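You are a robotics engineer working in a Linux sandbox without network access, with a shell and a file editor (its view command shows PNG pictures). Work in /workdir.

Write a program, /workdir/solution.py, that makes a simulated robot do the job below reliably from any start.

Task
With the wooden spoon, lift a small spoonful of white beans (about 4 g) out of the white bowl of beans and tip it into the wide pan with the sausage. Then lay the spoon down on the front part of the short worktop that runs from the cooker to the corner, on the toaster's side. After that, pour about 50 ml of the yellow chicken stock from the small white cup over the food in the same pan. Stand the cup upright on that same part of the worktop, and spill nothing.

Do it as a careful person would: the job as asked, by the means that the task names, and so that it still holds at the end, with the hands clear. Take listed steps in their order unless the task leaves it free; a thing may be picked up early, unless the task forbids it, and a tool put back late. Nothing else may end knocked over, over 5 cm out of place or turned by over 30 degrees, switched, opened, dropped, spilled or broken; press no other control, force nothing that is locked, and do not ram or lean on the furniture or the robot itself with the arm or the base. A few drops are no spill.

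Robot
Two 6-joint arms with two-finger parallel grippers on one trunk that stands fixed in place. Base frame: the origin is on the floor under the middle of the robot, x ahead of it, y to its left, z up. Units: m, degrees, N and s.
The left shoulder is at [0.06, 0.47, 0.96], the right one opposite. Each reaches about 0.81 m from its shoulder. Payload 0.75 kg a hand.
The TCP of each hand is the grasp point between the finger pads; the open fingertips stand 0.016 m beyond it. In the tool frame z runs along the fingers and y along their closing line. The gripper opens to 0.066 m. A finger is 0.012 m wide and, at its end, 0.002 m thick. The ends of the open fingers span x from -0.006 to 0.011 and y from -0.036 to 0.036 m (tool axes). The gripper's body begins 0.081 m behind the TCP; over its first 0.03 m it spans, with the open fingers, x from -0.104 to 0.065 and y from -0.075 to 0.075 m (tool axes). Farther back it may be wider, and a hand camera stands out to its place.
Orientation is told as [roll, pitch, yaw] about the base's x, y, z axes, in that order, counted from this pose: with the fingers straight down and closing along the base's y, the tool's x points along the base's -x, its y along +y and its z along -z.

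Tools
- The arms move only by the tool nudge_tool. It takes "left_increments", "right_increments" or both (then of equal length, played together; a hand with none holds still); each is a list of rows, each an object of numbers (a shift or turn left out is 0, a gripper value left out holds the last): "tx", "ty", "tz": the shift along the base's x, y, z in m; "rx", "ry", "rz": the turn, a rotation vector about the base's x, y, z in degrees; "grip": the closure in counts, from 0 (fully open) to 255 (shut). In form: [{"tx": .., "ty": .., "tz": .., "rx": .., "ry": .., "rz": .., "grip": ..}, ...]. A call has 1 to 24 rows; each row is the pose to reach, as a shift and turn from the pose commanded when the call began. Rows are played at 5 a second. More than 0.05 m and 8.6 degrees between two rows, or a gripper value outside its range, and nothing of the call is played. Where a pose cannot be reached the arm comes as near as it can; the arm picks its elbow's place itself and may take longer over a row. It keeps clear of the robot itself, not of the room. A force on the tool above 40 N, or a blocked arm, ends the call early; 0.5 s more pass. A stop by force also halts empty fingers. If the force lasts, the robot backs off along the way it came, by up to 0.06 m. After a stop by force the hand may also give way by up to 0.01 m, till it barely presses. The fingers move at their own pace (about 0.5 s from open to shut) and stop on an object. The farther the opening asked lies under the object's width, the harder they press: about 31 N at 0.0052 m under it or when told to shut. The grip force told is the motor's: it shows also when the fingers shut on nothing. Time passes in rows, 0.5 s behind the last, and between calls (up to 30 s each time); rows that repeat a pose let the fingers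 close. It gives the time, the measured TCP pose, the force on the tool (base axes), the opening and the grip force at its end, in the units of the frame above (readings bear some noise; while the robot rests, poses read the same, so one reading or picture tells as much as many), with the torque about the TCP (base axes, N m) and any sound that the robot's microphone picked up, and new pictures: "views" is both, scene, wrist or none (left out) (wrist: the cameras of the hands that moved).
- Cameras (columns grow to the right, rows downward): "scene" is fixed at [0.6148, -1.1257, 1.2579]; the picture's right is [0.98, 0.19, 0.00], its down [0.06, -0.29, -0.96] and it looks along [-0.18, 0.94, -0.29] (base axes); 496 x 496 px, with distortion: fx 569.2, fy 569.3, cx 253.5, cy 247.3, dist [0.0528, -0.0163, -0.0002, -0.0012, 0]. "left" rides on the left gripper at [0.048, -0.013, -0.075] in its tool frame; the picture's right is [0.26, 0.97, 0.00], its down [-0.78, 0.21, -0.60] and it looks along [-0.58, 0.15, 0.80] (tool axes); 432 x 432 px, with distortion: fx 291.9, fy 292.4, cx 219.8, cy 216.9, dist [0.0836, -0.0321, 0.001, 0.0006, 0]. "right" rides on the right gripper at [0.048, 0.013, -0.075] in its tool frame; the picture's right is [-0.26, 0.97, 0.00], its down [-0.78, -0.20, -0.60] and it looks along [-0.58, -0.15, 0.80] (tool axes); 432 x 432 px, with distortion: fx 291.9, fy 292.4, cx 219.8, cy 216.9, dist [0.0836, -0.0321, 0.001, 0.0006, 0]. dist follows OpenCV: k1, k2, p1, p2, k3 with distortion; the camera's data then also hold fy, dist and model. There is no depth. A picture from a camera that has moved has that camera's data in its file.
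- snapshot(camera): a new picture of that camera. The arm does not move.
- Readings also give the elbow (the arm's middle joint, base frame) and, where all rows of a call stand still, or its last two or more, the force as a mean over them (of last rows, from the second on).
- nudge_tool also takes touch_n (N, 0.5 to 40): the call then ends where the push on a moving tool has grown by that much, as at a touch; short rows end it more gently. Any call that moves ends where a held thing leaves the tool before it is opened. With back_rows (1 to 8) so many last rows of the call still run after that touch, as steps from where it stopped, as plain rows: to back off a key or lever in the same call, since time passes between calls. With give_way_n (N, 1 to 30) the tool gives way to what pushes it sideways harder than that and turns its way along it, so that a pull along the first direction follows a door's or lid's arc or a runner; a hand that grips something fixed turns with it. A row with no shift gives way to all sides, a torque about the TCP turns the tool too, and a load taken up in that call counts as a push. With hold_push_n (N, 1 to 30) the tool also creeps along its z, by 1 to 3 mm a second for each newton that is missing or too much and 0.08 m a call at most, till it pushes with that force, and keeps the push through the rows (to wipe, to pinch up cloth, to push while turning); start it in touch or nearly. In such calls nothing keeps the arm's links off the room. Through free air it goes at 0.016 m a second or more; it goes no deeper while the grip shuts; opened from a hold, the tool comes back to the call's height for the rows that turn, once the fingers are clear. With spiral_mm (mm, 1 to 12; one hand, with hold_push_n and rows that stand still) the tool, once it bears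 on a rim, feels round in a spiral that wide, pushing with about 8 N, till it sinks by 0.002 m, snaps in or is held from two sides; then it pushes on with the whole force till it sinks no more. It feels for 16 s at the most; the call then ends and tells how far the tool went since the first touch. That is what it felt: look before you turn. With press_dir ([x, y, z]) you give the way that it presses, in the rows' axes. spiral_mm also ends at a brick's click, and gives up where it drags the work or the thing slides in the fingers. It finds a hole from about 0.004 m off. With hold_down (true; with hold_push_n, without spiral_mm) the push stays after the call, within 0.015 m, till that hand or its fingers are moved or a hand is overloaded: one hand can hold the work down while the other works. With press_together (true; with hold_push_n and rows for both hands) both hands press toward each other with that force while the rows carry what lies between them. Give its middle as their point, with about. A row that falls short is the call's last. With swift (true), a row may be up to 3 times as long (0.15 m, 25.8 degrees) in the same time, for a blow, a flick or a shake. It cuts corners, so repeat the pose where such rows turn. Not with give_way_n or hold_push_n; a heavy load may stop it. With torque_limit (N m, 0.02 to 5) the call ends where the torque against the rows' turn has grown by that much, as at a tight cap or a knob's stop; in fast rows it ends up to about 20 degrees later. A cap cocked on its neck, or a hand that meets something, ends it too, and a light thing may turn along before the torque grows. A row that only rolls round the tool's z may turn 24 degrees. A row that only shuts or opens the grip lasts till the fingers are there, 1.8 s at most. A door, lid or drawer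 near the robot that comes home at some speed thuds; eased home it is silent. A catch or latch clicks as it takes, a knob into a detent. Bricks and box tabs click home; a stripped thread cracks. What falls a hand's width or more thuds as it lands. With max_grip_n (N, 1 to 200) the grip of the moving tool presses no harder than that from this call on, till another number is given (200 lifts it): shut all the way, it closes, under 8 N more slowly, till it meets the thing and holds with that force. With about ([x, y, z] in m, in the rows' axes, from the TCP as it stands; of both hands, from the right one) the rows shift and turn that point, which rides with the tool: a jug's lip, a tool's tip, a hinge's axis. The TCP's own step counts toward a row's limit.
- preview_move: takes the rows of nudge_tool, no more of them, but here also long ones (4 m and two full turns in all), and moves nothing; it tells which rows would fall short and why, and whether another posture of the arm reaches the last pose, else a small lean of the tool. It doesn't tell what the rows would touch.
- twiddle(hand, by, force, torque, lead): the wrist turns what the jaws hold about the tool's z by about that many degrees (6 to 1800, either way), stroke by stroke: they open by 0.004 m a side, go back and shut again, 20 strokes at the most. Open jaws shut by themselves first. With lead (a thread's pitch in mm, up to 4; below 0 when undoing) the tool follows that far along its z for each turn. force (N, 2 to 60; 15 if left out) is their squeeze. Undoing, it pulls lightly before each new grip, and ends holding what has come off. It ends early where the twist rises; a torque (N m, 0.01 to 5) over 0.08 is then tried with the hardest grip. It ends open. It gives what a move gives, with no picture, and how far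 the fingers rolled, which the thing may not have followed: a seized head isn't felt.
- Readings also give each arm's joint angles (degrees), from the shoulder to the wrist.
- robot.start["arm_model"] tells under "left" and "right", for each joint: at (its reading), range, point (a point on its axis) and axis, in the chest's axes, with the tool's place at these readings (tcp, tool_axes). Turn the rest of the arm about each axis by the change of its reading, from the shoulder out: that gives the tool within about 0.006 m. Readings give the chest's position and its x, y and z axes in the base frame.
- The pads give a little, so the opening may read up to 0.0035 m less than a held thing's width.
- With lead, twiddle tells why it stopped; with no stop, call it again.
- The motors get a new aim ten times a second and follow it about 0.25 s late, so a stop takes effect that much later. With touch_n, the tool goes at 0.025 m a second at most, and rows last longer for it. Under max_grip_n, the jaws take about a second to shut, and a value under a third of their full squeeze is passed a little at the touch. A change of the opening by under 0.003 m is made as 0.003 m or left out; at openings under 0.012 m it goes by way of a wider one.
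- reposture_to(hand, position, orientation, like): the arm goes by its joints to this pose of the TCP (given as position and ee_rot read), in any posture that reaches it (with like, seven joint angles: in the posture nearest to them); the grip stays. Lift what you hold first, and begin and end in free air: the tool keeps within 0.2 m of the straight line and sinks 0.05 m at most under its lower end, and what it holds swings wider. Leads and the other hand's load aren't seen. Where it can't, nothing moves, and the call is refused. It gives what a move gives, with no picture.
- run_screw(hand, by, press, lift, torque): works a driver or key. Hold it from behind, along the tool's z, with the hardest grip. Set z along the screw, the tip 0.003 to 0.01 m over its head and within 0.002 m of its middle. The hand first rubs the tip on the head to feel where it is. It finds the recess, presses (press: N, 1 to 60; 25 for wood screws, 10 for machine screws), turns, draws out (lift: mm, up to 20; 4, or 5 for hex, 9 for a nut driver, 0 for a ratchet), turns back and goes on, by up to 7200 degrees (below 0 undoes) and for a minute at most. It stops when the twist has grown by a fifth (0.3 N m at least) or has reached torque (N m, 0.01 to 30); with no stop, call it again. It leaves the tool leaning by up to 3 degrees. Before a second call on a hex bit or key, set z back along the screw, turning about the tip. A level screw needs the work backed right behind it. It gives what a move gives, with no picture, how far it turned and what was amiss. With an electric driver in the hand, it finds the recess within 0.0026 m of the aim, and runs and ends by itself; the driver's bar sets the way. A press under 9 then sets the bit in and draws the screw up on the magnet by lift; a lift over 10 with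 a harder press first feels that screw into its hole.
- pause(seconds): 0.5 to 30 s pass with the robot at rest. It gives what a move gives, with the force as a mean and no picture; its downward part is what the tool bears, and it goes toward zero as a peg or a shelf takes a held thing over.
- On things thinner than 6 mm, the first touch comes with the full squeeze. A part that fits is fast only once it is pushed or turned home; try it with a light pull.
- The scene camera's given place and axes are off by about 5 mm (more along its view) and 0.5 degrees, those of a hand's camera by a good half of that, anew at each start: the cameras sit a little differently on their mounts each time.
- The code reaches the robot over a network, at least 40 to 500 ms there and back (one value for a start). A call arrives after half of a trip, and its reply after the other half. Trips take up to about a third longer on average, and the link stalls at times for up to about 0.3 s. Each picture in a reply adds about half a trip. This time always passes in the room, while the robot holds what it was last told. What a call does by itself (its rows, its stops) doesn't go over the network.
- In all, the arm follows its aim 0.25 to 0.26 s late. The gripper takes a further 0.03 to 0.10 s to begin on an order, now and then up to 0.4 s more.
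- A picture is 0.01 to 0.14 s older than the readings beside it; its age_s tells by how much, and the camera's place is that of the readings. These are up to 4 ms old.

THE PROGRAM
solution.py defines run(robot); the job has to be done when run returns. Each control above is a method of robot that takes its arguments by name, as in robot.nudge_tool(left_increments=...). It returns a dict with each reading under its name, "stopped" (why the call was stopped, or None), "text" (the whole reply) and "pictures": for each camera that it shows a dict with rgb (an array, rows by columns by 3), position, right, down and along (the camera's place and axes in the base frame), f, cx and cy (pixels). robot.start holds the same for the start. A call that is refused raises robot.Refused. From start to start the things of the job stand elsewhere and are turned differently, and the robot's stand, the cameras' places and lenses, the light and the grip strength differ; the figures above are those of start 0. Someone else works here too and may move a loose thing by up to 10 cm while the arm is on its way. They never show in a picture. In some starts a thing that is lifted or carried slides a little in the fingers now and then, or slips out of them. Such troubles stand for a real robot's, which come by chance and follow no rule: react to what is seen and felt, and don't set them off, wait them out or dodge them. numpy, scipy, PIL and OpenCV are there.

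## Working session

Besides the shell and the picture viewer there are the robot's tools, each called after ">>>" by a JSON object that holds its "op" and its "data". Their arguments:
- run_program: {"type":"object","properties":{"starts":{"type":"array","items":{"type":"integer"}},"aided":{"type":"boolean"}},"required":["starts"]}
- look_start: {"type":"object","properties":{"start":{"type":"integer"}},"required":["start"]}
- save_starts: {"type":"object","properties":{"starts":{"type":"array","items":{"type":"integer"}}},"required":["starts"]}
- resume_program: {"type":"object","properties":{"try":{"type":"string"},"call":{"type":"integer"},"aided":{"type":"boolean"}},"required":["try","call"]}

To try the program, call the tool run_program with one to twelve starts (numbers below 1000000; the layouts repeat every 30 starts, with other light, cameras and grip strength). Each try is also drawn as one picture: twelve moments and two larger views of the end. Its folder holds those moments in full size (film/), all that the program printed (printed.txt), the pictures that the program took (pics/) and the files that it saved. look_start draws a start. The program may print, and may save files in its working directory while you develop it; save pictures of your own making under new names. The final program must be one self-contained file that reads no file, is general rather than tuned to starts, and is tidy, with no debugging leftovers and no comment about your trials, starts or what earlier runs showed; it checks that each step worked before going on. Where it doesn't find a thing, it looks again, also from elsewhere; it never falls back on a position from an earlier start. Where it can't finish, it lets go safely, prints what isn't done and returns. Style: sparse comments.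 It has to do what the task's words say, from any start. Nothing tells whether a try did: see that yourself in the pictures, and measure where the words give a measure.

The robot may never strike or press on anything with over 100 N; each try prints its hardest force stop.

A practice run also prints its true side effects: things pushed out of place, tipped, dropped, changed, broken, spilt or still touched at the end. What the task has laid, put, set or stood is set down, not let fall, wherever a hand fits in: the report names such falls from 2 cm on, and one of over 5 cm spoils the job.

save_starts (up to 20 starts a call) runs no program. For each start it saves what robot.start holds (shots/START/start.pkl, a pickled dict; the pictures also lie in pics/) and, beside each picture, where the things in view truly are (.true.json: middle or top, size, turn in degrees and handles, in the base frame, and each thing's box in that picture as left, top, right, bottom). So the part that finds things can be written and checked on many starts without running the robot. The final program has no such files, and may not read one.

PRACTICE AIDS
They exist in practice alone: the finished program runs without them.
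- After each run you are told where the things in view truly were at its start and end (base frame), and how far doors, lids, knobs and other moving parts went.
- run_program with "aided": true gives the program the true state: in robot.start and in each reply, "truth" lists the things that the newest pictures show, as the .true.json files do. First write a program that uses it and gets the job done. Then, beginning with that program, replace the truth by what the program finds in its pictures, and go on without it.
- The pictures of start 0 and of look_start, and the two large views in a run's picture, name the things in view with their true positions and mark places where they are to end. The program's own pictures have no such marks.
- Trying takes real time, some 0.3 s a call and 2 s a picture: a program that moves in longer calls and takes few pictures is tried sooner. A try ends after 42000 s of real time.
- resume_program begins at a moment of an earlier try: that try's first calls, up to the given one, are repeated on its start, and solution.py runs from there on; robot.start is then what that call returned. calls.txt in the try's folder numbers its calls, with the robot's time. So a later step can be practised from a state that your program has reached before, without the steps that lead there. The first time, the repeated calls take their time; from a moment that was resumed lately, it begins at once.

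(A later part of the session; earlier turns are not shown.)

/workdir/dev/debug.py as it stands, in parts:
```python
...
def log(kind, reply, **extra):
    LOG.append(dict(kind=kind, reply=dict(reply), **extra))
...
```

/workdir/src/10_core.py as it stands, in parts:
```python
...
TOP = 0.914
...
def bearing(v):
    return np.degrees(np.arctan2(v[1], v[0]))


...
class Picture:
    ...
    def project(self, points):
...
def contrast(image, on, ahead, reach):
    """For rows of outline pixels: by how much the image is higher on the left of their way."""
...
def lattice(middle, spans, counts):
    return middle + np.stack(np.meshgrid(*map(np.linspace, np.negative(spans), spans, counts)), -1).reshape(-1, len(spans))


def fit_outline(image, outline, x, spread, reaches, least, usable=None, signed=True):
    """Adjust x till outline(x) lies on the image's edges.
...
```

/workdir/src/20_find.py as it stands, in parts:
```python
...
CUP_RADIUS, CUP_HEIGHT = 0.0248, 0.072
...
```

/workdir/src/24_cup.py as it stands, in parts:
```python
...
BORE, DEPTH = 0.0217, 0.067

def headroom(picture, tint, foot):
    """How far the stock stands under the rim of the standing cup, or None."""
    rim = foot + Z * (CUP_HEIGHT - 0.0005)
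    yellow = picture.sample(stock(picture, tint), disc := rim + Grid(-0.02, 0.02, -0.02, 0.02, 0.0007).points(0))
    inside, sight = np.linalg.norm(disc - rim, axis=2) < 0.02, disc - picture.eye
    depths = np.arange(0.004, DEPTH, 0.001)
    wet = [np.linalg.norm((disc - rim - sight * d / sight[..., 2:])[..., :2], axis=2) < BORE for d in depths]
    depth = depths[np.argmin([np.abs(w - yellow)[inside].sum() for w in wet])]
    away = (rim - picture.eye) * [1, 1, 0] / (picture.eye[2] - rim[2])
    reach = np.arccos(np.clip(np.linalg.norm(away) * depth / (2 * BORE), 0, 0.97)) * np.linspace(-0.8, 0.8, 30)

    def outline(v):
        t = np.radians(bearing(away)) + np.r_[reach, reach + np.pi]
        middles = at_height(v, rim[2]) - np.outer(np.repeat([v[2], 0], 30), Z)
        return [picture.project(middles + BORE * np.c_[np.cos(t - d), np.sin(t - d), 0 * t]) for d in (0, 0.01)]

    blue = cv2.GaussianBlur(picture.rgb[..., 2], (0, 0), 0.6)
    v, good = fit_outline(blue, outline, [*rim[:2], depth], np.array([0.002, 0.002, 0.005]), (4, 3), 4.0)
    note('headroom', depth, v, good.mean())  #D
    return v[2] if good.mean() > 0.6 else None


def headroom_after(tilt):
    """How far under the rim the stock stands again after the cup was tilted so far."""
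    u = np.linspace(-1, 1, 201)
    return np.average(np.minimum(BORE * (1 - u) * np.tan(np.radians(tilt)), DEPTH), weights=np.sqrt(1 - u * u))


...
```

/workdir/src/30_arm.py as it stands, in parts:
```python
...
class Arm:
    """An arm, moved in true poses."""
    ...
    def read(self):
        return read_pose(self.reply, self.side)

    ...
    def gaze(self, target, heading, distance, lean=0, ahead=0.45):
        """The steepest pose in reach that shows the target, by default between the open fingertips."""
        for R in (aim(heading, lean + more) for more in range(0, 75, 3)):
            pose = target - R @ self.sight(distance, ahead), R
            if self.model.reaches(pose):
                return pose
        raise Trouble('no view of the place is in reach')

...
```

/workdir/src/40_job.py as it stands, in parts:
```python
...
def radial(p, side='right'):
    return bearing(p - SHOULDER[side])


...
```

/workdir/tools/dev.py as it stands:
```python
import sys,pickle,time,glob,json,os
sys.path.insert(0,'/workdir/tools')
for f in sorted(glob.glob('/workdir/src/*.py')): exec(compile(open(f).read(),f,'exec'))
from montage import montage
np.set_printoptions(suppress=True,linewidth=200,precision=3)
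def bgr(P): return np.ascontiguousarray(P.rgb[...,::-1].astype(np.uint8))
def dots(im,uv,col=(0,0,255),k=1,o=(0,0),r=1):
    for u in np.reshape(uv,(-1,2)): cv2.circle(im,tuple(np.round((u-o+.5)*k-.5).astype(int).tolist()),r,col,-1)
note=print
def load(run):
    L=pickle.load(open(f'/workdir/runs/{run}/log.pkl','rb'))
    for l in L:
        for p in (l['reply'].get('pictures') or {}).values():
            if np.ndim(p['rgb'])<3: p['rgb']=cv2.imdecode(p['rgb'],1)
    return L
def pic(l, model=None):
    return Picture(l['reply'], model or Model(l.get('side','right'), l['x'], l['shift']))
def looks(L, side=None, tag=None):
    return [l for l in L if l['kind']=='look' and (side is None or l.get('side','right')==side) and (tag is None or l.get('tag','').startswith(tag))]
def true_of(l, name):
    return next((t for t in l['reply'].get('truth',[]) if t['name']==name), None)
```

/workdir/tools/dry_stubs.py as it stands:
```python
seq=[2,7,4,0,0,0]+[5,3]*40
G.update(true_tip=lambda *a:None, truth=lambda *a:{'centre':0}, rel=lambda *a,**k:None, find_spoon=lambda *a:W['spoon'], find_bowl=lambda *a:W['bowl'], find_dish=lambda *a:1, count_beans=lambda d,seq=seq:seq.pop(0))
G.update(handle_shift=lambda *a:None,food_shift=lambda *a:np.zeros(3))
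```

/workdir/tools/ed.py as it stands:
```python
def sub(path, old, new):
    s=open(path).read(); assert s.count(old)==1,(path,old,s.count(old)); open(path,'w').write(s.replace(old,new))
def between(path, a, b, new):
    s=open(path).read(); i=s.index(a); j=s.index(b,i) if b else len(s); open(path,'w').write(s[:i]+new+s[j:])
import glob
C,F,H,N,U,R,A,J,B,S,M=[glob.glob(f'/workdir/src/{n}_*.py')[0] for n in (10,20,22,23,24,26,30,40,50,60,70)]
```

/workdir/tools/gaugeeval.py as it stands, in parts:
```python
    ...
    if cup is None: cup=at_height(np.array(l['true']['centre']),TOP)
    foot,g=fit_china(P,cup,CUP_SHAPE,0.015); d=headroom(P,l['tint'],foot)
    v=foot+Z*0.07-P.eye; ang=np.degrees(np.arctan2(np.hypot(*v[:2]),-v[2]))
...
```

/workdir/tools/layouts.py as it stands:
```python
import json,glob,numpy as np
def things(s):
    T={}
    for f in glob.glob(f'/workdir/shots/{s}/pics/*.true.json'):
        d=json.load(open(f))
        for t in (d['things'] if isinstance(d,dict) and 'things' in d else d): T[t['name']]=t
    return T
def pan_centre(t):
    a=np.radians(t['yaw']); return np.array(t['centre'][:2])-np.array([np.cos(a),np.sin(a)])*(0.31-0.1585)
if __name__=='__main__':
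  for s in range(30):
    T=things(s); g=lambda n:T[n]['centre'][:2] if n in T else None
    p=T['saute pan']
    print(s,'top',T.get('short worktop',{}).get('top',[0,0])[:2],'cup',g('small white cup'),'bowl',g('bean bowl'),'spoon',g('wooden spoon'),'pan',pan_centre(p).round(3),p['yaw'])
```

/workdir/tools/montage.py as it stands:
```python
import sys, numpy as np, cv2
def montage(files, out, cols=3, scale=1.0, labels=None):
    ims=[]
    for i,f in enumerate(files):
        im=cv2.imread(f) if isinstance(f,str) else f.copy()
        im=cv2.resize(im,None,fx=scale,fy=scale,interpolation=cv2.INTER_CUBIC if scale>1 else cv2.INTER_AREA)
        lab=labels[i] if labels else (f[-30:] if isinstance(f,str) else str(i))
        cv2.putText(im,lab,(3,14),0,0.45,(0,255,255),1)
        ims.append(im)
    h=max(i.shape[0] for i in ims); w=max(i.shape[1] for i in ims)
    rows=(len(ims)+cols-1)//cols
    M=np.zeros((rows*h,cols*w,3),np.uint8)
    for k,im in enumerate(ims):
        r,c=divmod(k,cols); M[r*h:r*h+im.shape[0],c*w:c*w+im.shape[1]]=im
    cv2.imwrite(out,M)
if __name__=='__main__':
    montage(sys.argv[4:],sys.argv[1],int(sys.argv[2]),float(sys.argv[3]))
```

View /workdir/view/a.png

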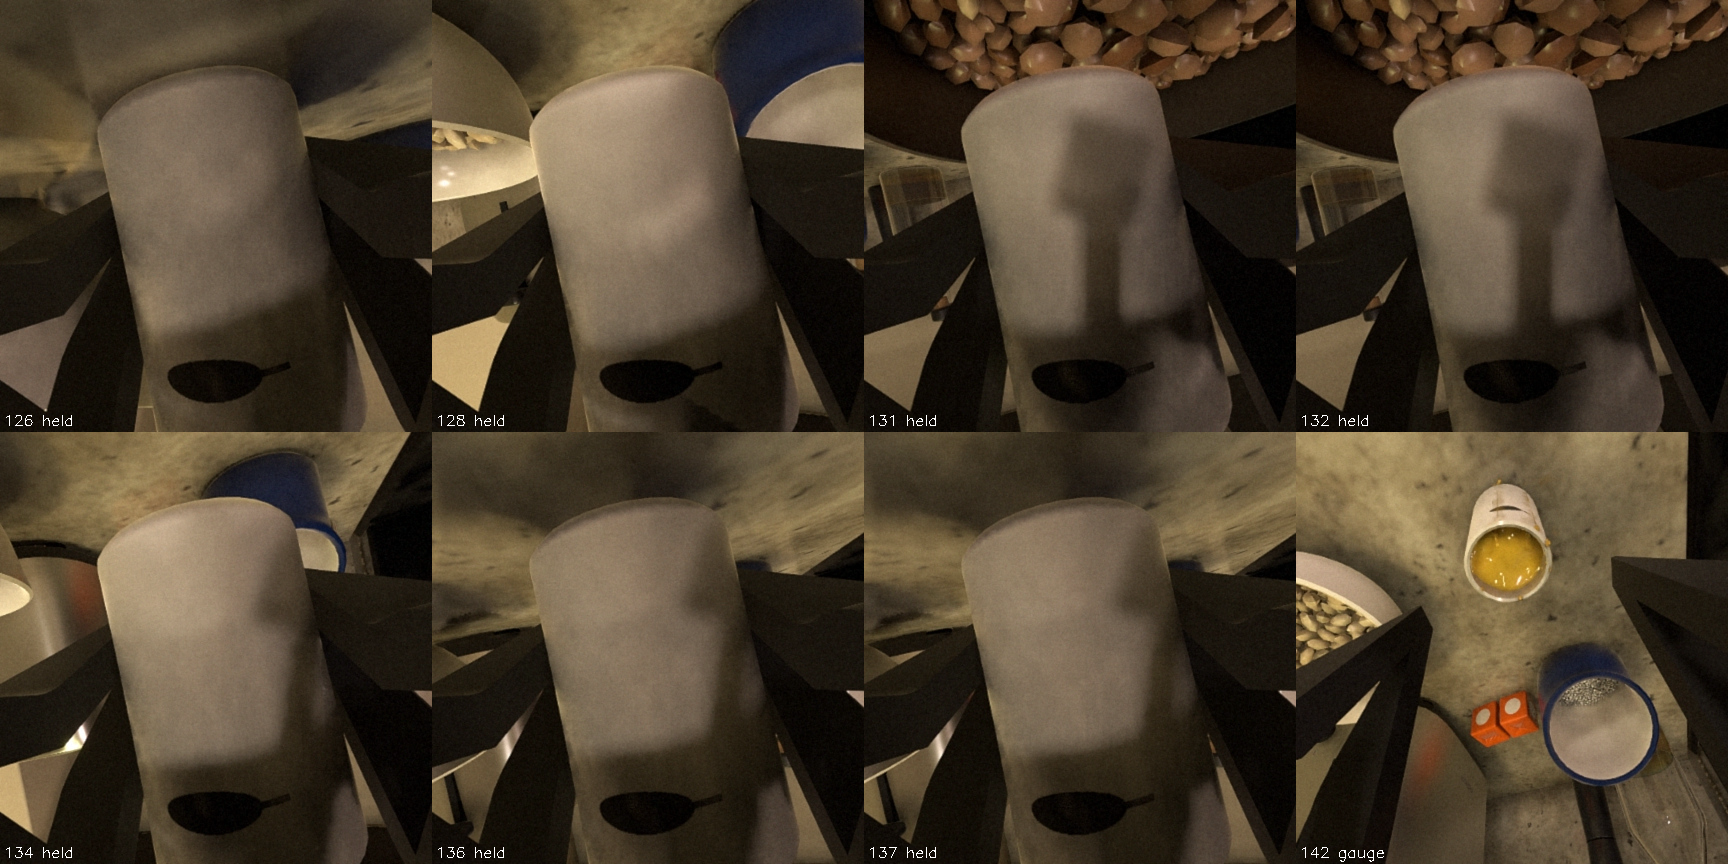

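```bash
cd /workdir && cat > /tmp/e.py <<'E'
exec(open('/workdir/tools/ed.py').read())
between(U,'def headroom(picture','def headroom_after','''def headroom(picture, foot):
    """How far the stock stands under the rim of the standing cup, or None.

    The stock shows as a lens, bounded by the near side of the rim and by its own far edge.
    """
    rim = foot + Z * (CUP_HEIGHT - 0.0005)
    away = (rim - picture.eye)[:2] / (picture.eye[2] - rim[2])

    def outline(v):
        x, y, depth = np.split(v, 3, -1)
        half = np.arccos(np.clip(np.linalg.norm(away) * depth / (2 * BORE), 0, 0.9))
        t = np.radians(bearing(away) + np.repeat([0, 180], 30)) + half * np.tile(np.linspace(-0.8, 0.8, 30), 2)
        z = rim[2] - depth * np.repeat([1, 0], 30)
        return [picture.project(np.stack([x + BORE * np.cos(t - d), y + BORE * np.sin(t - d), z], -1)) for d in (0, 0.01)]

    blue = cv2.morphologyEx(cv2.GaussianBlur(picture.rgb[..., 2], (0, 0), 0.6), cv2.MORPH_OPEN, np.ones((3, 3)))
    guesses = lattice([*rim[:2], 0.035], (0.0028, 0.0028, 0.03), (9, 9, 51))
    guess = guesses[np.clip(contrast(np.log(blue + 15), *outline(guesses), 1.5), -0.1, 0.8).sum(1).argmax()]
    v, good = fit_outline(blue, outline, guess, np.array([0.002, 0.002, 0.005]), (2, 2), 3.0)
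    note('headroom', guess[2], v, good.mean())  #D
    return v[2] if min(good[:30].mean(), good[30:].mean()) > 0.5 else None


''')
E
python3 /tmp/e.py; sed -i "s/headroom(P,l\['tint'\],foot)/headroom(P,foot)/; s/g{Zs\[-1\]\[3\]:.2f}\"/g{Zs[-1][3]:.2f}{'' if d else ' NONE'}\"/" tools/gaugeeval.py; time python3 tools/gaugeeval.py 026_start14 026_start22 026_start7
```

```text
026_start0: a17 s1.00 c18 d18.8 g0.92 | 
026_start14: a19 s1.00 c15 d14.5 g0.90 | a16 s1.00 c51 d49.6 g0.88 | 
026_start2: a17 s1.00 c12 d12.8 g0.92 | a13 s1.00 c48 d48.1 g0.95 | 
026_start22: a34 s0.86 c15 d14.2 g0.90 | a26 s0.99 c51 d49.6 g0.92 | 
026_start3: a23 s1.00 c16 d15.5 g0.95 | a26 s1.00 c30 d30.4 g0.97 | 
026_start7: a20 s1.00 c18 d19.1 g0.98 | a14 s1.00 c58 d56.3 g1.00 | 
028_start0: a17 s0.87 c19 d17.6 g0.87 | a23 s0.99 c21 d18.6 g0.92 | a23 s1.00 c19 d18.1 g0.92 | a23 s1.00 c19 d18.2 g0.95 | a23 s1.00 c19 d17.8 g0.88 | 
028_start10: a42 s0.61 c18 d18.0 g0.85 | a43 s0.61 c36 d35.7 g0.95 | a43 s0.63 c36 d35.5 g0.88 | a42 s0.63 c18 d18.2 g0.85 | a43 s0.61 c18 d18.1 g0.83 | 
028_start3: a23 s1.00 c16 d15.6 g0.97 | a15 s0.98 c15 d13.0 g1.00 | a14 s1.00 c16 d16.3 g0.88 | a14 s1.00 c16 d16.5 g0.92 | a14 s1.00 c16 d16.8 g0.85 | a14 s0.97 c16 d16.8 g0.90 | 
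028_start31: a20 s0.99 c17 d15.8 g0.90 | a14 s1.00 c19 d16.1 g0.88 | a14 s1.00 c19 d16.7 g0.88 | 
028_start45: a14 s1.00 c18 d18.2 g0.88 | a17 s1.00 c18 d17.1 g0.85 | a16 s1.00 c17 d17.1 g0.92 | a17 s1.00 c17 d17.3 g0.90 | a16 s1.00 c17 d17.2 g0.90 | a17 s1.00 c18 d17.6 g0.92 | 
028_start46: a30 s0.99 c16 d16.0 g0.93 | a23 s0.99 c17 d17.3 g0.90 | a32 s0.21 c15 d15.8 g0.18 NONE | a17 s0.97 c27 d25.5 g0.85 | a23 s0.98 c28 d27.5 g0.90 | a23 s0.97 c27 d26.9 g0.87 | a23 s0.98 c27 d27.0 g0.85 | a23 s0.96 c27 d26.7 g0.92 | a24 s0.97 c27 d26.6 g0.88 | a28 s0.30 c65 d65.3 g0.48 NONE | a20 s0.94 c25 d24.6 g0.90 | 
028_start53: a22 s1.00 c16 d16.1 g0.95 | a34 s0.86 c16 d16.6 g0.87 | 
028_start58: a25 s1.00 c13 d12.1 g0.88 | a16 s0.98 c16 d14.8 g0.93 | 
028_start9: a15 s1.00 c5 d1.7 g1.00 | a14 s0.99 c5 d2.0 g1.00 | a14 s0.99 c5 d1.6 g0.98 | 
029_start0: a17 s1.00 c18 d18.7 g0.97 | a35 s0.86 c18 d17.7 g0.90 | 
029_start10: a42 s0.62 c18 d18.0 g0.85 | a32 s0.98 c19 d19.1 g1.00 | 
029_start36: a24 s1.00 c19 d18.8 g0.97 | a21 s1.00 c19 d18.6 g0.87 | 
029_start45: a14 s1.00 c18 d16.6 g0.88 | a13 s0.87 c15 d15.2 g0.97 | a14 s0.80 c15 d15.3 g0.98 | 
029_start46: a30 s0.99 c16 d14.6 g0.90 | a35 s0.86 c16 d16.2 g0.82 | 
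029_start49: a23 s1.00 c13 d11.7 g0.83 | a26 s0.98 c9 d8.4 g0.97 | 
029_start67: a21 s1.00 c17 d18.0 g0.95 | a14 s1.00 c16 d15.8 g0.95 | 
029_start84: a17 s1.00 c17 d17.5 g0.87 | a20 s1.00 c19 d18.0 g0.93 | 
029_start85: a17 s1.00 c18 d19.1 g0.93 | a55 s0.53 c37 d37.0 g0.95 | 
029_start9: a14 s1.00 c5 d1.7 g1.00 | a17 s1.00 c5 d1.7 g1.00 | a17 s1.00 c5 d1.6 g1.00 | 
real	0m7.641s
user	0m7.075s
sys	0m0.789s
```

```bash
cd /workdir && python3 - <<'E'
import pickle
print([(l['run'],l['n']) for l in pickle.load(open('/workdir/sets/gauges.pkl','rb')) if l['run'] in ('028_start9','028_start10','029_start85','029_start9')])
E
python3 tools/gaugeeval.py 028_start9 029_start85 026_start7 >/dev/null; python3 -c "
import cv2;a=cv2.imread('view/a.png');cv2.imwrite('view/a.png',cv2.resize(a[:330],None,fx=0.8,fy=0.8,interpolation=cv2.INTER_AREA))"
```

```text
[('028_start10', 100), ('028_start10', 154), ('028_start10', 208), ('028_start10', 261), ('028_start10', 313), ('028_start9', 167), ('028_start9', 192), ('028_start9', 226), ('029_start85', 299), ('029_start85', 328), ('029_start9', 243), ('029_start9', 264), ('029_start9', 288)]
```

View /workdir/view/a.png

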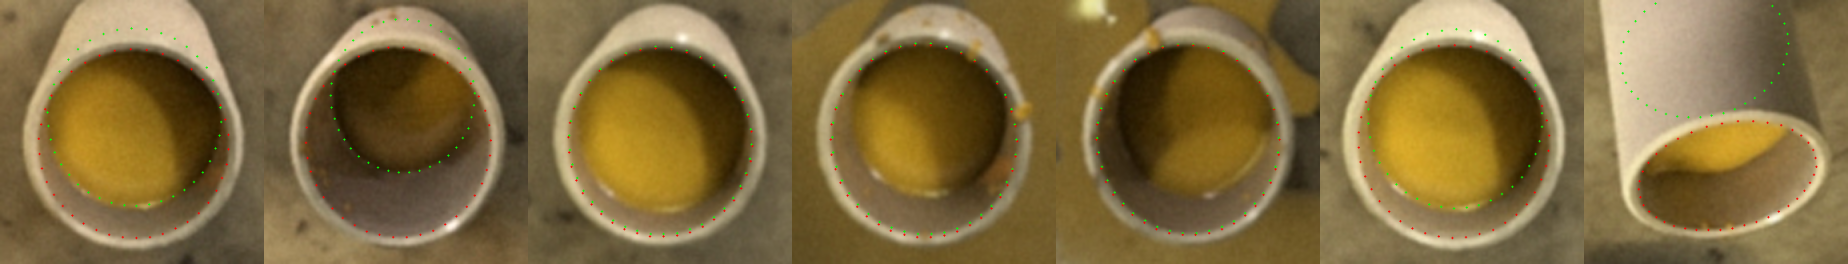

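```bash
cd /workdir && cat > /tmp/e.py <<'E'
exec(open('/workdir/tools/ed.py').read())
between(U,"    blue = cv2.morphologyEx","    v, good = fit_outline(blue",'''    _, green, blue = cv2.split(cv2.morphologyEx(cv2.GaussianBlur(picture.rgb, (0, 0), 0.6), cv2.MORPH_OPEN, np.ones((3, 3))))
    guesses = lattice([*rim[:2], 0.035], (0.0028, 0.0028, 0.03), (9, 9, 51))
    guesses = guesses[guesses[:, 2] * np.linalg.norm(away) < 1.8 * BORE]
    guess = guesses[np.clip(contrast(np.log((blue + 8) / (green + 8)), *outline(guesses), 2), -0.1, 0.8).sum(1).argmax()]
''')
E
python3 /tmp/e.py;  time python3 tools/gaugeeval.py 026_start14 026_start22 026_start7
```

```text
026_start0: a17 s1.00 c18 d18.7 g0.90 | 
026_start14: a19 s1.00 c15 d14.4 g0.93 | a16 s1.00 c53 d49.6 g0.87 | 
026_start2: a17 s1.00 c13 d12.1 g0.87 | a13 s1.00 c52 d48.2 g0.95 | 
026_start22: a34 s0.86 c16 d15.5 g0.88 | a26 s0.99 c51 d50.9 g0.85 | 
026_start3: a23 s1.00 c15 d15.3 g0.95 | a26 s1.00 c30 d29.7 g0.95 | 
026_start7: a20 s1.00 c19 d19.2 g0.93 | a14 s1.00 c58 d56.3 g1.00 | 
028_start0: a17 s0.87 c22 d21.0 g0.93 | a23 s0.99 c22 d20.8 g0.93 | a23 s1.00 c19 d20.4 g0.92 | a23 s1.00 c22 d20.6 g0.93 | a23 s1.00 c21 d20.3 g0.87 | 
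028_start10: a42 s0.61 c18 d18.2 g0.85 | a43 s0.61 c18 d18.3 g0.83 | a43 s0.63 c18 d18.2 g0.83 | a42 s0.63 c18 d18.3 g0.85 | a43 s0.61 c18 d18.2 g0.83 | 
028_start3: a23 s1.00 c15 d15.4 g0.93 | a15 s0.98 c15 d13.0 g1.00 | a14 s1.00 c18 d16.4 g0.88 | a14 s1.00 c16 d16.5 g0.88 | a14 s1.00 c16 d16.5 g0.90 | a14 s0.97 c18 d17.0 g0.88 | 
028_start31: a20 s0.99 c16 d15.8 g0.93 | a14 s1.00 c19 d16.1 g0.87 | a14 s1.00 c18 d15.6 g0.85 | 
028_start45: a14 s1.00 c19 d18.0 g0.87 | a17 s1.00 c18 d16.9 g0.82 | a16 s1.00 c17 d15.7 g0.88 | a17 s1.00 c17 d17.3 g0.88 | a16 s1.00 c17 d15.2 g0.90 | a17 s1.00 c18 d17.2 g0.87 | 
028_start46: a30 s0.99 c15 d16.0 g0.97 | a23 s0.99 c15 d13.3 g0.97 | a32 s0.21 c15 d14.9 g0.17 NONE | a17 s0.97 c28 d25.1 g0.90 | a23 s0.98 c27 d27.1 g0.82 | a23 s0.97 c27 d26.9 g0.88 | a23 s0.98 c27 d27.0 g0.88 | a23 s0.96 c27 d26.7 g0.92 | a24 s0.97 c27 d27.0 g0.93 | a28 s0.30 c64 d63.3 g0.55 NONE | a20 s0.94 c27 d24.8 g0.90 | 
028_start53: a22 s1.00 c16 d16.2 g0.90 | a34 s0.86 c16 d16.8 g0.87 | 
028_start58: a25 s1.00 c13 d14.3 g0.92 | a16 s0.98 c16 d14.4 g0.80 | 
028_start9: a15 s1.00 c22 d20.5 g0.97 | a14 s0.99 c37 d36.7 g0.98 | a14 s0.99 c35 d32.7 g0.95 | 
029_start0: a17 s1.00 c21 d18.8 g0.95 | a35 s0.86 c18 d18.1 g0.87 | 
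029_start10: a42 s0.62 c18 d18.2 g0.83 | a32 s0.98 c19 d19.2 g1.00 | 
029_start36: a24 s1.00 c18 d18.3 g0.93 | a21 s1.00 c19 d16.6 g0.97 | 
029_start45: a14 s1.00 c19 d15.7 g0.85 | a13 s0.87 c15 d15.2 g0.97 | a14 s0.80 c15 d15.3 g0.98 | 
029_start46: a30 s0.99 c16 d16.2 g0.93 | a35 s0.86 c16 d12.7 g0.97 | 
029_start49: a23 s1.00 c13 d14.4 g0.88 | a26 s0.98 c10 d8.5 g0.98 | 
029_start67: a21 s1.00 c18 d17.9 g0.92 | a14 s1.00 c21 d16.1 g0.95 | 
029_start84: a17 s1.00 c18 d17.2 g0.87 | a20 s1.00 c18 d17.8 g0.90 | 
029_start85: a17 s1.00 c19 d19.0 g0.92 | a55 s0.53 c18 d17.1 g0.90 | 
029_start9: a14 s1.00 c22 d20.7 g0.97 | a17 s1.00 c21 d18.7 g0.92 | a17 s1.00 c21 d18.7 g0.88 | 
real	0m7.741s
user	0m7.065s
sys	0m0.776s
```

```bash
cd /workdir && cat > /tmp/e.py <<'E'
exec(open('/workdir/tools/ed.py').read())
between(U,"    _, green, blue = cv2.split","    note('headroom'",'''    _, green, blue = cv2.split(cv2.morphologyEx(cv2.GaussianBlur(picture.rgb, (0, 0), 0.6), cv2.MORPH_OPEN, np.ones((3, 3))))
    white = (blue + 8) / (green + 8)
    guesses = lattice([*rim[:2], 0.035], (0.0028, 0.0028, 0.03), (9, 9, 51))
    guesses = guesses[guesses[:, 2] * np.linalg.norm(away) < 1.8 * BORE]
    guess = guesses[np.clip(contrast(np.log(white), *outline(guesses), 2), -0.1, 0.8).sum(1).argmax()]
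    v, good = fit_outline(white, outline, guess, np.array([0.002, 0.002, 0.005]), (2.5, 2.5), 0.025)
''')
E
python3 /tmp/e.py;  time python3 tools/gaugeeval.py 026_start14 026_start22 026_start7 026_start2;python3 -c "
import cv2;a=cv2.imread('view/a.png');cv2.imwrite('view/a.png',cv2.resize(a[:330],None,fx=0.7,fy=0.7,interpolation=cv2.INTER_AREA))"
```

```text
026_start0: a17 s1.00 c18 d16.9 g0.93 | 
026_start14: a19 s1.00 c15 d12.0 g0.88 | a16 s1.00 c53 d49.9 g0.93 | 
026_start2: a17 s1.00 c13 d11.0 g0.88 | a13 s1.00 c52 d49.8 g0.92 | 
026_start22: a34 s0.86 c16 d14.7 g0.95 | a26 s0.99 c51 d48.7 g0.95 | 
026_start3: a23 s1.00 c15 d14.2 g0.95 | a26 s1.00 c30 d29.6 g0.95 | 
026_start7: a20 s1.00 c19 d18.2 g0.93 | a14 s1.00 c58 d58.4 g0.98 | 
028_start0: a17 s0.87 c22 d19.9 g0.90 | a23 s0.99 c22 d19.1 g0.92 | a23 s1.00 c19 d18.7 g0.93 | a23 s1.00 c22 d19.3 g0.90 | a23 s1.00 c21 d19.0 g0.95 | 
028_start10: a42 s0.61 c18 d16.5 g0.98 | a43 s0.61 c18 d16.5 g0.98 | a43 s0.63 c18 d16.5 g1.00 | a42 s0.63 c18 d16.6 g1.00 | a43 s0.61 c18 d16.6 g0.98 | 
028_start3: a23 s1.00 c15 d14.4 g0.97 | a15 s0.98 c15 d14.5 g1.00 | a14 s1.00 c18 d14.5 g0.87 | a14 s1.00 c16 d14.6 g0.87 | a14 s1.00 c16 d14.3 g0.87 | a14 s0.97 c18 d14.0 g0.88 | 
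028_start31: a20 s0.99 c16 d15.3 g0.93 | a14 s1.00 c19 d15.9 g0.95 | a14 s1.00 c18 d15.7 g0.95 | 
028_start45: a14 s1.00 c19 d15.9 g0.90 | a17 s1.00 c18 d15.7 g0.98 | a16 s1.00 c17 d15.9 g0.92 | a17 s1.00 c17 d15.8 g0.93 | a16 s1.00 c17 d15.8 g0.92 | a17 s1.00 c18 d15.7 g0.90 | 
028_start46: a30 s0.99 c15 d14.0 g0.98 | a23 s0.99 c15 d14.5 g0.97 | a32 s0.21 c15 d15.7 g0.15 NONE | a17 s0.97 c28 d25.9 g0.88 | a23 s0.98 c27 d24.9 g0.97 | a23 s0.97 c27 d24.6 g0.88 | a23 s0.98 c27 d24.8 g0.90 | a23 s0.96 c27 d24.9 g0.88 | a24 s0.97 c27 d25.2 g0.87 | a28 s0.30 c64 d60.6 g0.27 NONE | a20 s0.94 c27 d25.3 g0.90 | 
028_start53: a22 s1.00 c16 d14.7 g0.97 | a34 s0.86 c16 d14.3 g1.00 | 
028_start58: a25 s1.00 c13 d12.3 g0.98 | a16 s0.98 c16 d12.9 g0.90 | 
028_start9: a15 s1.00 c22 d19.3 g0.90 | a14 s0.99 c37 d35.5 g0.83 | a14 s0.99 c35 d33.8 g0.90 | 
029_start0: a17 s1.00 c21 d17.6 g0.90 | a35 s0.86 c18 d15.7 g1.00 | 
029_start10: a42 s0.62 c18 d16.7 g1.00 | a32 s0.98 c19 d16.8 g1.00 | 
029_start36: a24 s1.00 c18 d17.8 g0.93 | a21 s1.00 c19 d17.8 g1.00 | 
029_start45: a14 s1.00 c19 d16.2 g0.88 | a13 s0.87 c15 d16.2 g0.95 | a14 s0.80 c15 d15.9 g0.98 | 
029_start46: a30 s0.99 c16 d14.3 g0.98 | a35 s0.86 c16 d14.3 g1.00 | 
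029_start49: a23 s1.00 c13 d12.1 g0.95 | a26 s0.98 c10 d9.7 g0.97 | 
029_start67: a21 s1.00 c18 d16.7 g0.93 | a14 s1.00 c21 d17.2 g0.97 | 
029_start84: a17 s1.00 c18 d15.5 g0.87 | a20 s1.00 c18 d16.0 g0.95 | 
029_start85: a17 s1.00 c19 d18.2 g0.92 | a55 s0.53 c18 d17.6 g0.97 | 
029_start9: a14 s1.00 c22 d19.5 g0.90 | a17 s1.00 c21 d18.7 g0.98 | a17 s1.00 c21 d18.6 g0.95 | 
real	0m7.338s
user	0m6.647s
sys	0m0.765s
```

View /workdir/view/a.png

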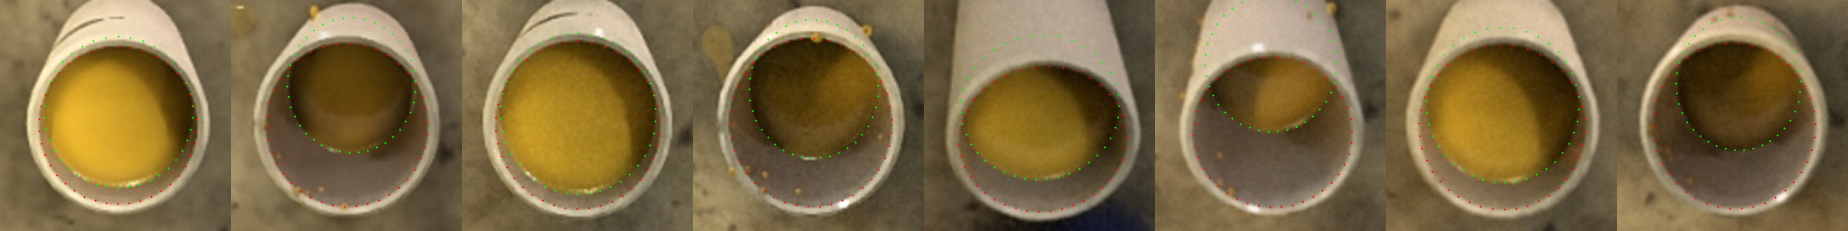

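```bash
cd /workdir && for r in 029_start85 029_start0 029_start46; do grep -h -E 'stance|GAUGE' runs/$r/notes.txt | cut -c1-120; done; cat > /tmp/t.py <<'E'
exec(open('/workdir/tools/dev.py').read())
class Rb: start=pickle.load(open('/workdir/runs/029_start0/log.pkl','rb'))[0]['reply']
a=Arm(Rb,'right')
for cup in ([0.51,-0.25],[0.55,-0.2],[0.58,-0.2],[0.45,-0.55],[0.4,-0.3],[0.6,-0.3]):
    cup=np.r_[cup,TOP]; out=[]
    for aside in (-80,-50,-28,0,25,50):
        try:
            p,R=a.gaze(cup+Z*0.06,radial(cup)+aside,0.18,3,0.33); v=cup+Z*0.07-(p+R@[0.05,0.013,-0.073]); out.append(round(np.degrees(np.arctan2(np.hypot(*v[:2]),-v[2]))))
        except Trouble: out.append(None)
    print(cup,out)
E
python3 /tmp/t.py
```

```text
[299] GAUGE [ 0.4886 -0.2706  0.914 ] 1.0 0.018862742294073614
[299] stance 0.012 [ 0.4886 -0.2706  0.914 ] -96 [ 0.  0.  0. 55.  0.]
[318] stance 0.02 [ 0.521 -0.252  0.914] -80 [-0.0004 -0.0011 -0.0017 55.0327  0.    ]
[328] GAUGE [ 0.5206 -0.2496  0.914 ] 0.5333333333333333 0.016815515796549475
[503] GAUGE [ 0.5095 -0.3365  0.914 ] 1.0 0.018093122043576614
[503] stance 0.02 [ 0.5095 -0.3365  0.914 ] -88 [ 0.  0.  0. 55.  0.]
[522] stance 0.02 [ 0.519 -0.264  0.914] -72 [ 0.0001 -0.0004  0.0006 54.8714  0.    ]
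[532] GAUGE [ 0.5181 -0.2643  0.914 ] 0.8555555555555555 0.017388352393570193
[206] GAUGE [ 0.5588 -0.2838  0.914 ] 0.9888888888888889 0.014379713066369997
[206] stance 0.004 [ 0.5588 -0.2838  0.914 ] -48 [ 0.  0.  0. 55.  0.]
[222] stance 0.02 [ 0.538 -0.249  0.914] -56 [-0.0015 -0.0014 -0.0002 55.0377  0.    ]
[232] GAUGE [ 0.5385 -0.2491  0.914 ] 0.8444444444444444 0.01601273436781453
[ 0.51  -0.25   0.914] [48, 29, 26, 23, 23, 26]
[ 0.55  -0.2    0.914] [None, 45, 39, 36, 36, 42]
[ 0.58  -0.2    0.914] [None, 51, 42, 39, 42, 51]
[ 0.45  -0.55   0.914] [23, 23, 23, 23, 23, 23]
[ 0.4   -0.3    0.914] [23, 23, 23, 23, 23, 23]
[ 0.6   -0.3    0.914] [None, 48, 39, 36, 39, 45]
```

```bash
cd /workdir && for r in runs/02[6-9]_*; do echo -n "$(basename $r): "; grep -h -E 'COUNT|RESET|SETBACK|rest ' $r/notes.txt | awk '{ if ($2=="COUNT") printf("%s%s:%s ", ($3=="True"?"S"$4:"t"$5), "", $6); else printf("%s ", substr($2,1,5)) }'; echo; done; cat tools/brief.py; cat tools/dry.py
```

```text
026_start0: rest S13:7 t29:5 t32:5 t35:5 t38:3 
026_start10: rest S13:7 t29:5 t32:5 t35:5 t38:0 rest S13:7 t29:6 t32:6 
026_start14: rest S13:9 t29:8 t32:7 t35:7 t38:7 t41:6 t44:0 rest S13:5 
026_start2: rest S13:0 S16:6 t29:7 t32:6 t35:3 
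026_start22: rest S13:6 t29:5 t32:4 
026_start3: rest S13:8 t29:6 t32:6 t35:6 t38:6 t41:6 t44:6 rest S13:1 S16:2 S19:1 S22:2 
026_start7: rest S13:7 t29:7 t32:7 t35:1 rest S13:7 t29:6 t32:1 rest S13:4 
027_start14: rest rest rest rest rest rest rest rest rest rest 
027_start22: rest rest rest 
027_start34: rest rest rest rest rest 
027_start9: rest rest rest rest rest rest rest rest rest rest rest rest rest rest 
028_start0: rest S0:5 t34:5 rest S-3:2 S3:2 S10:7 rest S0:0 rest S10:9 S0:3 SETBA SETBA SETBA SETBA SETBA SETBA 
028_start10: rest S0:4 SETBA SETBA SETBA SETBA SETBA 
028_start3: rest S0:5 t34:4 SETBA SETBA SETBA SETBA SETBA 
028_start31: rest S0:3 S3:0 S13:4 
028_start36: SETBA SETBA SETBA SETBA SETBA 
028_start45: rest S0:5 t34:5 t38:5 SETBA SETBA SETBA SETBA SETBA 
028_start46: rest S0:6 t34:6 t38:4 SETBA SETBA SETBA SETBA SETBA 
028_start53: rest S0:3 S3:3 S7:0 S17:3 
028_start58: rest S0:2 S7:2 rest S13:5 
028_start9: rest S0:3 S3:1 S13:2 S20:3 SETBA 
029_start0: rest S0:5 t34:5 t38:3 RESET rest S0:6 t34:5 t38:5 t42:0 RESET SETBA SETBA SETBA rest RESET rest S0:0 rest S10:2 S20:4 
029_start10: rest S0:5 t34:5 rest S0:4 
029_start36: rest S0:5 t34:3 S0:2 rest S10:5 t34:5 t38:5 t42:2 S10:0 S20:7 t34:6 t38:6 t42:2 rest S13:4 
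029_start45: rest RESET rest S0:2 S10:7 S3:4 
029_start46: rest S0:6 t34:6 t38:6 t42:6 S-3:2 rest S7:2 S17:4 
029_start49: rest S0:5 t34:4 
029_start67: rest S0:4 
029_start84: rest S0:3 S7:0 S17:5 t34:5 t38:5 t42:0 rest S17:1 S27:1 rest S37:5 
029_start85: rest S0:5 t34:0 RESET rest S0:0 rest S10:2 RESET rest S20:4 
029_start9: rest S0:3 S7:0 S17:3 rest S23:5 t34:5 t38:0 S23:6 t34:0 S20:3 
import sys,re,glob,os,time
for run in [r for a in sys.argv[1:] for r in sorted(glob.glob(f'/workdir/runs/{a}*'))]:
    out=[]
    if not os.path.exists(run+'/notes.txt'): continue
    for l in open(run+'/notes.txt'):
        if not l.startswith('[') or '   err' in l: continue
        n=l[1:l.index(']')]; b=re.sub(r'np.float\d+','',l[l.index(']')+2:].strip()); v=[float(x) for x in re.findall(r'-?\d+\.?\d*(?:e-?\d+)?',b)]
        if b.startswith('V '): out.append(re.sub(r"[ ']",'',b[2:]))
        elif b.startswith('COUNT'): out.append((f'D{v[0]:.0f}' if 'True' in b else '')+f's{v[1]:.0f}={v[2]:.0f}')
        elif b.startswith('rest'): out.append('R')
        elif b.startswith('TIP '): out.append('TIP')
        elif b.startswith('LAID'): out.append('LAID')
        elif b.startswith('PLAN'): out.append(f'pour{v[0]:.0f}off{v[1]*1000:.0f}')
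        elif b.startswith('RESULT') and v[0]: out.append(f'{v[0]:.1f}ml')
        elif b.startswith(('SETBACK','Trace','RESET')): out.append(f'<{n} {b.replace("SETBACK ","").replace("(right hand): the held thing","")[:30]}>')
    print(os.path.basename(run),f"{(os.path.getmtime(run+'/notes.txt')-os.path.getmtime(run+'/solution.py'))/60:.0f}min",' '.join(out))
"""dry.py [-m] LAYOUTS : run solution.py against a kinematic mock, perception stubbed by the truth"""
import sys, os, io, re, traceback, pickle, multiprocessing as mp
sys.path.insert(0,'/workdir/tools')
from layouts import things
import numpy as np
def one(arg):
    s, seed = arg
    os.makedirs(f'/tmp/dry/{s}_{seed}',exist_ok=True); os.chdir(f'/tmp/dry/{s}_{seed}')
    G={'__name__':'sol'}; exec(compile(open('/workdir/solution.py').read().replace('run = debugged(run)',''),'solution.py','exec'),G)
    import cv2; cv2.setNumThreads(1)
    g=type('g',(),{k:staticmethod(v) if callable(v) and not isinstance(v,type) else v for k,v in G.items() if not k.startswith('__')})
    T=things(s); rng=np.random.default_rng(seed*100+s); TOP=g.TOP
    start=pickle.load(open(f'/workdir/shots/{s}/start.pkl','rb'))
    sp=T['wooden spoon']; c=np.array(sp['centre']); way=g.unit((c-sp['handles'][0])*[1,1,0])
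    p=T['saute pan']; c2=np.array(p['centre']); d=g.unit((np.array(p['handles'][0])-c2)*[1,1,0])
    ph=T.get('phone'); front=(T['short worktop']['top'][0]-0.17) if 'short worktop' in T else (0.35 if s in(16,19) else 0.30); side=(T['short worktop']['top'][1]+0.255) if 'short worktop' in T else -0.135
    W=dict(spoon=(g.at_height(c+way*0.1255,TOP+0.011),way),bowl=g.at_height(T['bean bowl']['centre'],TOP),cup=g.at_height(T['small white cup']['centre'],TOP),pan=g.at_height(c2-d*0.111,0.944))
    def room(skip=None):
        r=g.Room(front,side)
        for k,v in W.items(): setattr(r,k,None if k==skip else v)
        return r
    if seed:
        k=['spoon','bowl','cup','pan'][seed%4]
        for _ in range(500):
            sh=g.level(rng.uniform(0,360))*rng.uniform(0.04,0.1)
            if k=='spoon': new=(W[k][0]+sh,way); pts=new[0]+np.vstack([np.outer(np.linspace(-.29,.03,20),way),g.ring(np.zeros(3),0.026,8)])
            else: new=W[k]+sh; pts=g.ring(new,{'bowl':.073,'cup':.025,'pan':.157}[k],24)
            if k=='pan':
                if new[1]-0.157>side and new[0]-0.157>front-0.03: W[k]=new; break
            elif room(k).sunk(np.vstack([pts,g.middle(new)]),0.008)<=0 and pts[:,0].min()>front and pts[:,1].max()<side: W[k]=new; break
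    off=np.r_[rng.normal(0,[.5,.6,2.5,1,2.5]),0,0,rng.normal(0,[.003,.002,.003,.004])]
    class Robot:
        class Refused(Exception): pass
        def __init__(s): s.start=start; s.r={k:v for k,v in start.items()}; s.worst=(-1,None); s.rows=0; s.calls=0; s.held=None
        def nudge_tool(s,**k):
            side='right' if 'right_increments' in k else 'left'; rows=k[side+'_increments']; assert 1<=len(rows)<=24
            p0,R0=g.read_pose(s.r,side); last=np.zeros(6); s.r=dict(s.r); s.calls+=1
            for r in rows:
                v=np.array([r[n] for n in('tx','ty','tz','rx','ry','rz')]); s.rows+=1
                assert np.linalg.norm((v-last)[:3])<=0.05 and np.linalg.norm(g.rotvec(g.spin(v[3:])@g.spin(last[3:]).T))<=8.6,'row too long'; last=v
                if 'grip' in r:
                    w=0.066*(1-r['grip']/255); tp=M[side].true(p0,R0)[0]
                    if r['grip']>230 and side=='right':
                        s.held=s.held or ('cup' if g.apart(tp,W['cup'])<0.03 else 'spoon'); w=0.043 if s.held=='cup' else 0.006 if tp[2]>0.95 else 0.009
                    elif side=='right' and s.held and (w>0.03 or s.held=='cup'):
                        if s.held=='cup': W['cup']=g.at_height(g.placed(M[side].true(p0,R0),g.GRIP_POINT),TOP)
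                        else: R=M[side].true(p0,R0)[1]; wy=g.unit(-R[:,0]*[1,1,0]); W['spoon']=(g.at_height(tp+wy*0.11,TOP+0.011),wy)
                        s.held=None
                    s.r[side+'_width']=w
                pose=M[side].true(p0+v[:3],g.spin(v[3:])@R0)
                if s.held=='cup' and side=='right' and abs(pose[1][2,1])>0.3: S['poured']=True
                sk=room(s.held).sunk(g.placed(pose,g.hand_shape(s.r[side+'_width'])),0.0,['spoon'] if pose[0][2]<0.945 else ['bowl'] if g.apart(pose[0],W['bowl'])<0.045 else [])
                if sk>s.worst[0]: s.worst=(round(float(sk),3),[f.name for f in traceback.extract_stack() if f.filename=='solution.py'][1:-1])
            s.r[side+'_position']=(p0+v[:3]).tolist(); s.r[side+'_ee_rot']=g.Rotation.from_matrix(g.spin(v[3:])@R0@g.DOWN.T).as_euler('xyz',degrees=True).tolist()
            s.r.update(stopped=None,text='',truth=[]); return s.r
        def snapshot(s,camera):
            s.calls+=1; p,R=g.read_pose(s.r,camera); p0,R0=g.read_pose(start,camera); l=dict(start['pictures'][camera]); D=R@R0.T
            l['position']=p+D@(np.array(l['position'])-p0)
            for k in('right','down','along'): l[k]=D@l[k]
            return {'pictures':{camera:l}}
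        def pause(s,seconds): return s.r
    M={'right':g.Model('right',off),'left':g.Model('left')}; S={}; R=Robot()
    def visible(P,pt): u=P.project(pt); return (u>15).all() and (u<417).all()
    for k in W: G['FINDERS'][k]=lambda P,t,k=k: W[k] if visible(P,g.middle(W[k])) else None
    G.update(calibrate_joints=lambda *a:(M['right'],8),calibrate_fingers=lambda p,m:m,find_edges=lambda *a:(front,side),
        headroom=lambda *a:0.049 if S.get('poured') else 0.015, fit_china=lambda P,gs,shape,*a:(W['cup' if shape is G['CUP_SHAPE'] else 'bowl'],0.8),
        fit_hold=lambda P,h,*a:(np.array(h,float),0.7),fit_seat=lambda P,t,h,*a:(np.array(h,float),0.7),bean_level=lambda *a:0.955,find_food=lambda *a:W['pan'],log=lambda *a,**k:None,tag=lambda *a,**k:None,print=lambda *a,**k:print(*a,**k) if k else out.append(' '.join(map(str,a))))
    if os.path.exists('/workdir/tools/dry_stubs.py'): exec(open('/workdir/tools/dry_stubs.py').read(),{**globals(),**locals()})
    G['note']('WORLD',{k:np.round((g.middle(v) if k!='spoon' else v[0])[:2]-[front,side],3).tolist() for k,v in W.items()},round(front,3),round(side,3))
    out=[]; G['FRICTION'][:]=0
    try: G['run'](R); res='ok'
    except Exception as e: res=repr(e)+' '+str([(f.name,f.lineno) for f in traceback.extract_tb(e.__traceback__)][2:])
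    notes=open('notes.txt').read() if os.path.exists('notes.txt') else ''
    return s,seed,res,R.worst,R.rows,R.calls,notes,out
if __name__=='__main__':
    seeds=eval(sys.argv[2]) if len(sys.argv)>2 else [0]; pat=sys.argv[3] if len(sys.argv)>3 else None
    with mp.Pool() as pool: Rs=pool.map(one,[(s,k) for k in seeds for s in eval(sys.argv[1])],1)
    bad=0; groups={}
    for s,seed,res,worst,rows,calls,notes,out in Rs:
        extra=[re.sub(r'np.float64\(([^)]*)\)',r'\1',l) for l in notes.split('\n') if pat and re.search(pat,l)]
        extra=[re.sub(r'(\.\d{3})\d+',r'\1',l[l.index(']')+2:]) for l in extra]
        extra=list(dict.fromkeys(extra))
        fail=res!='ok' or worst[0]>0 or any('not done' in o.lower() for o in out); bad+=fail
        if fail or extra: groups.setdefault(' '.join(map(str,[res[:250],worst if worst[0]>0 else '',[o[:200] for o in out if 'not done' in o.lower()] or '',*extra])),[]).append(f'{s}' + (f'.{seed}' if seed else ''))
    for k,v in list(groups.items())[:32]: print(','.join(v),k)
    print(len(Rs),'runs',bad,'bad; rows',np.mean([r[4] for r in Rs]).round(),'calls',np.mean([r[5] for r in Rs]).round())
```

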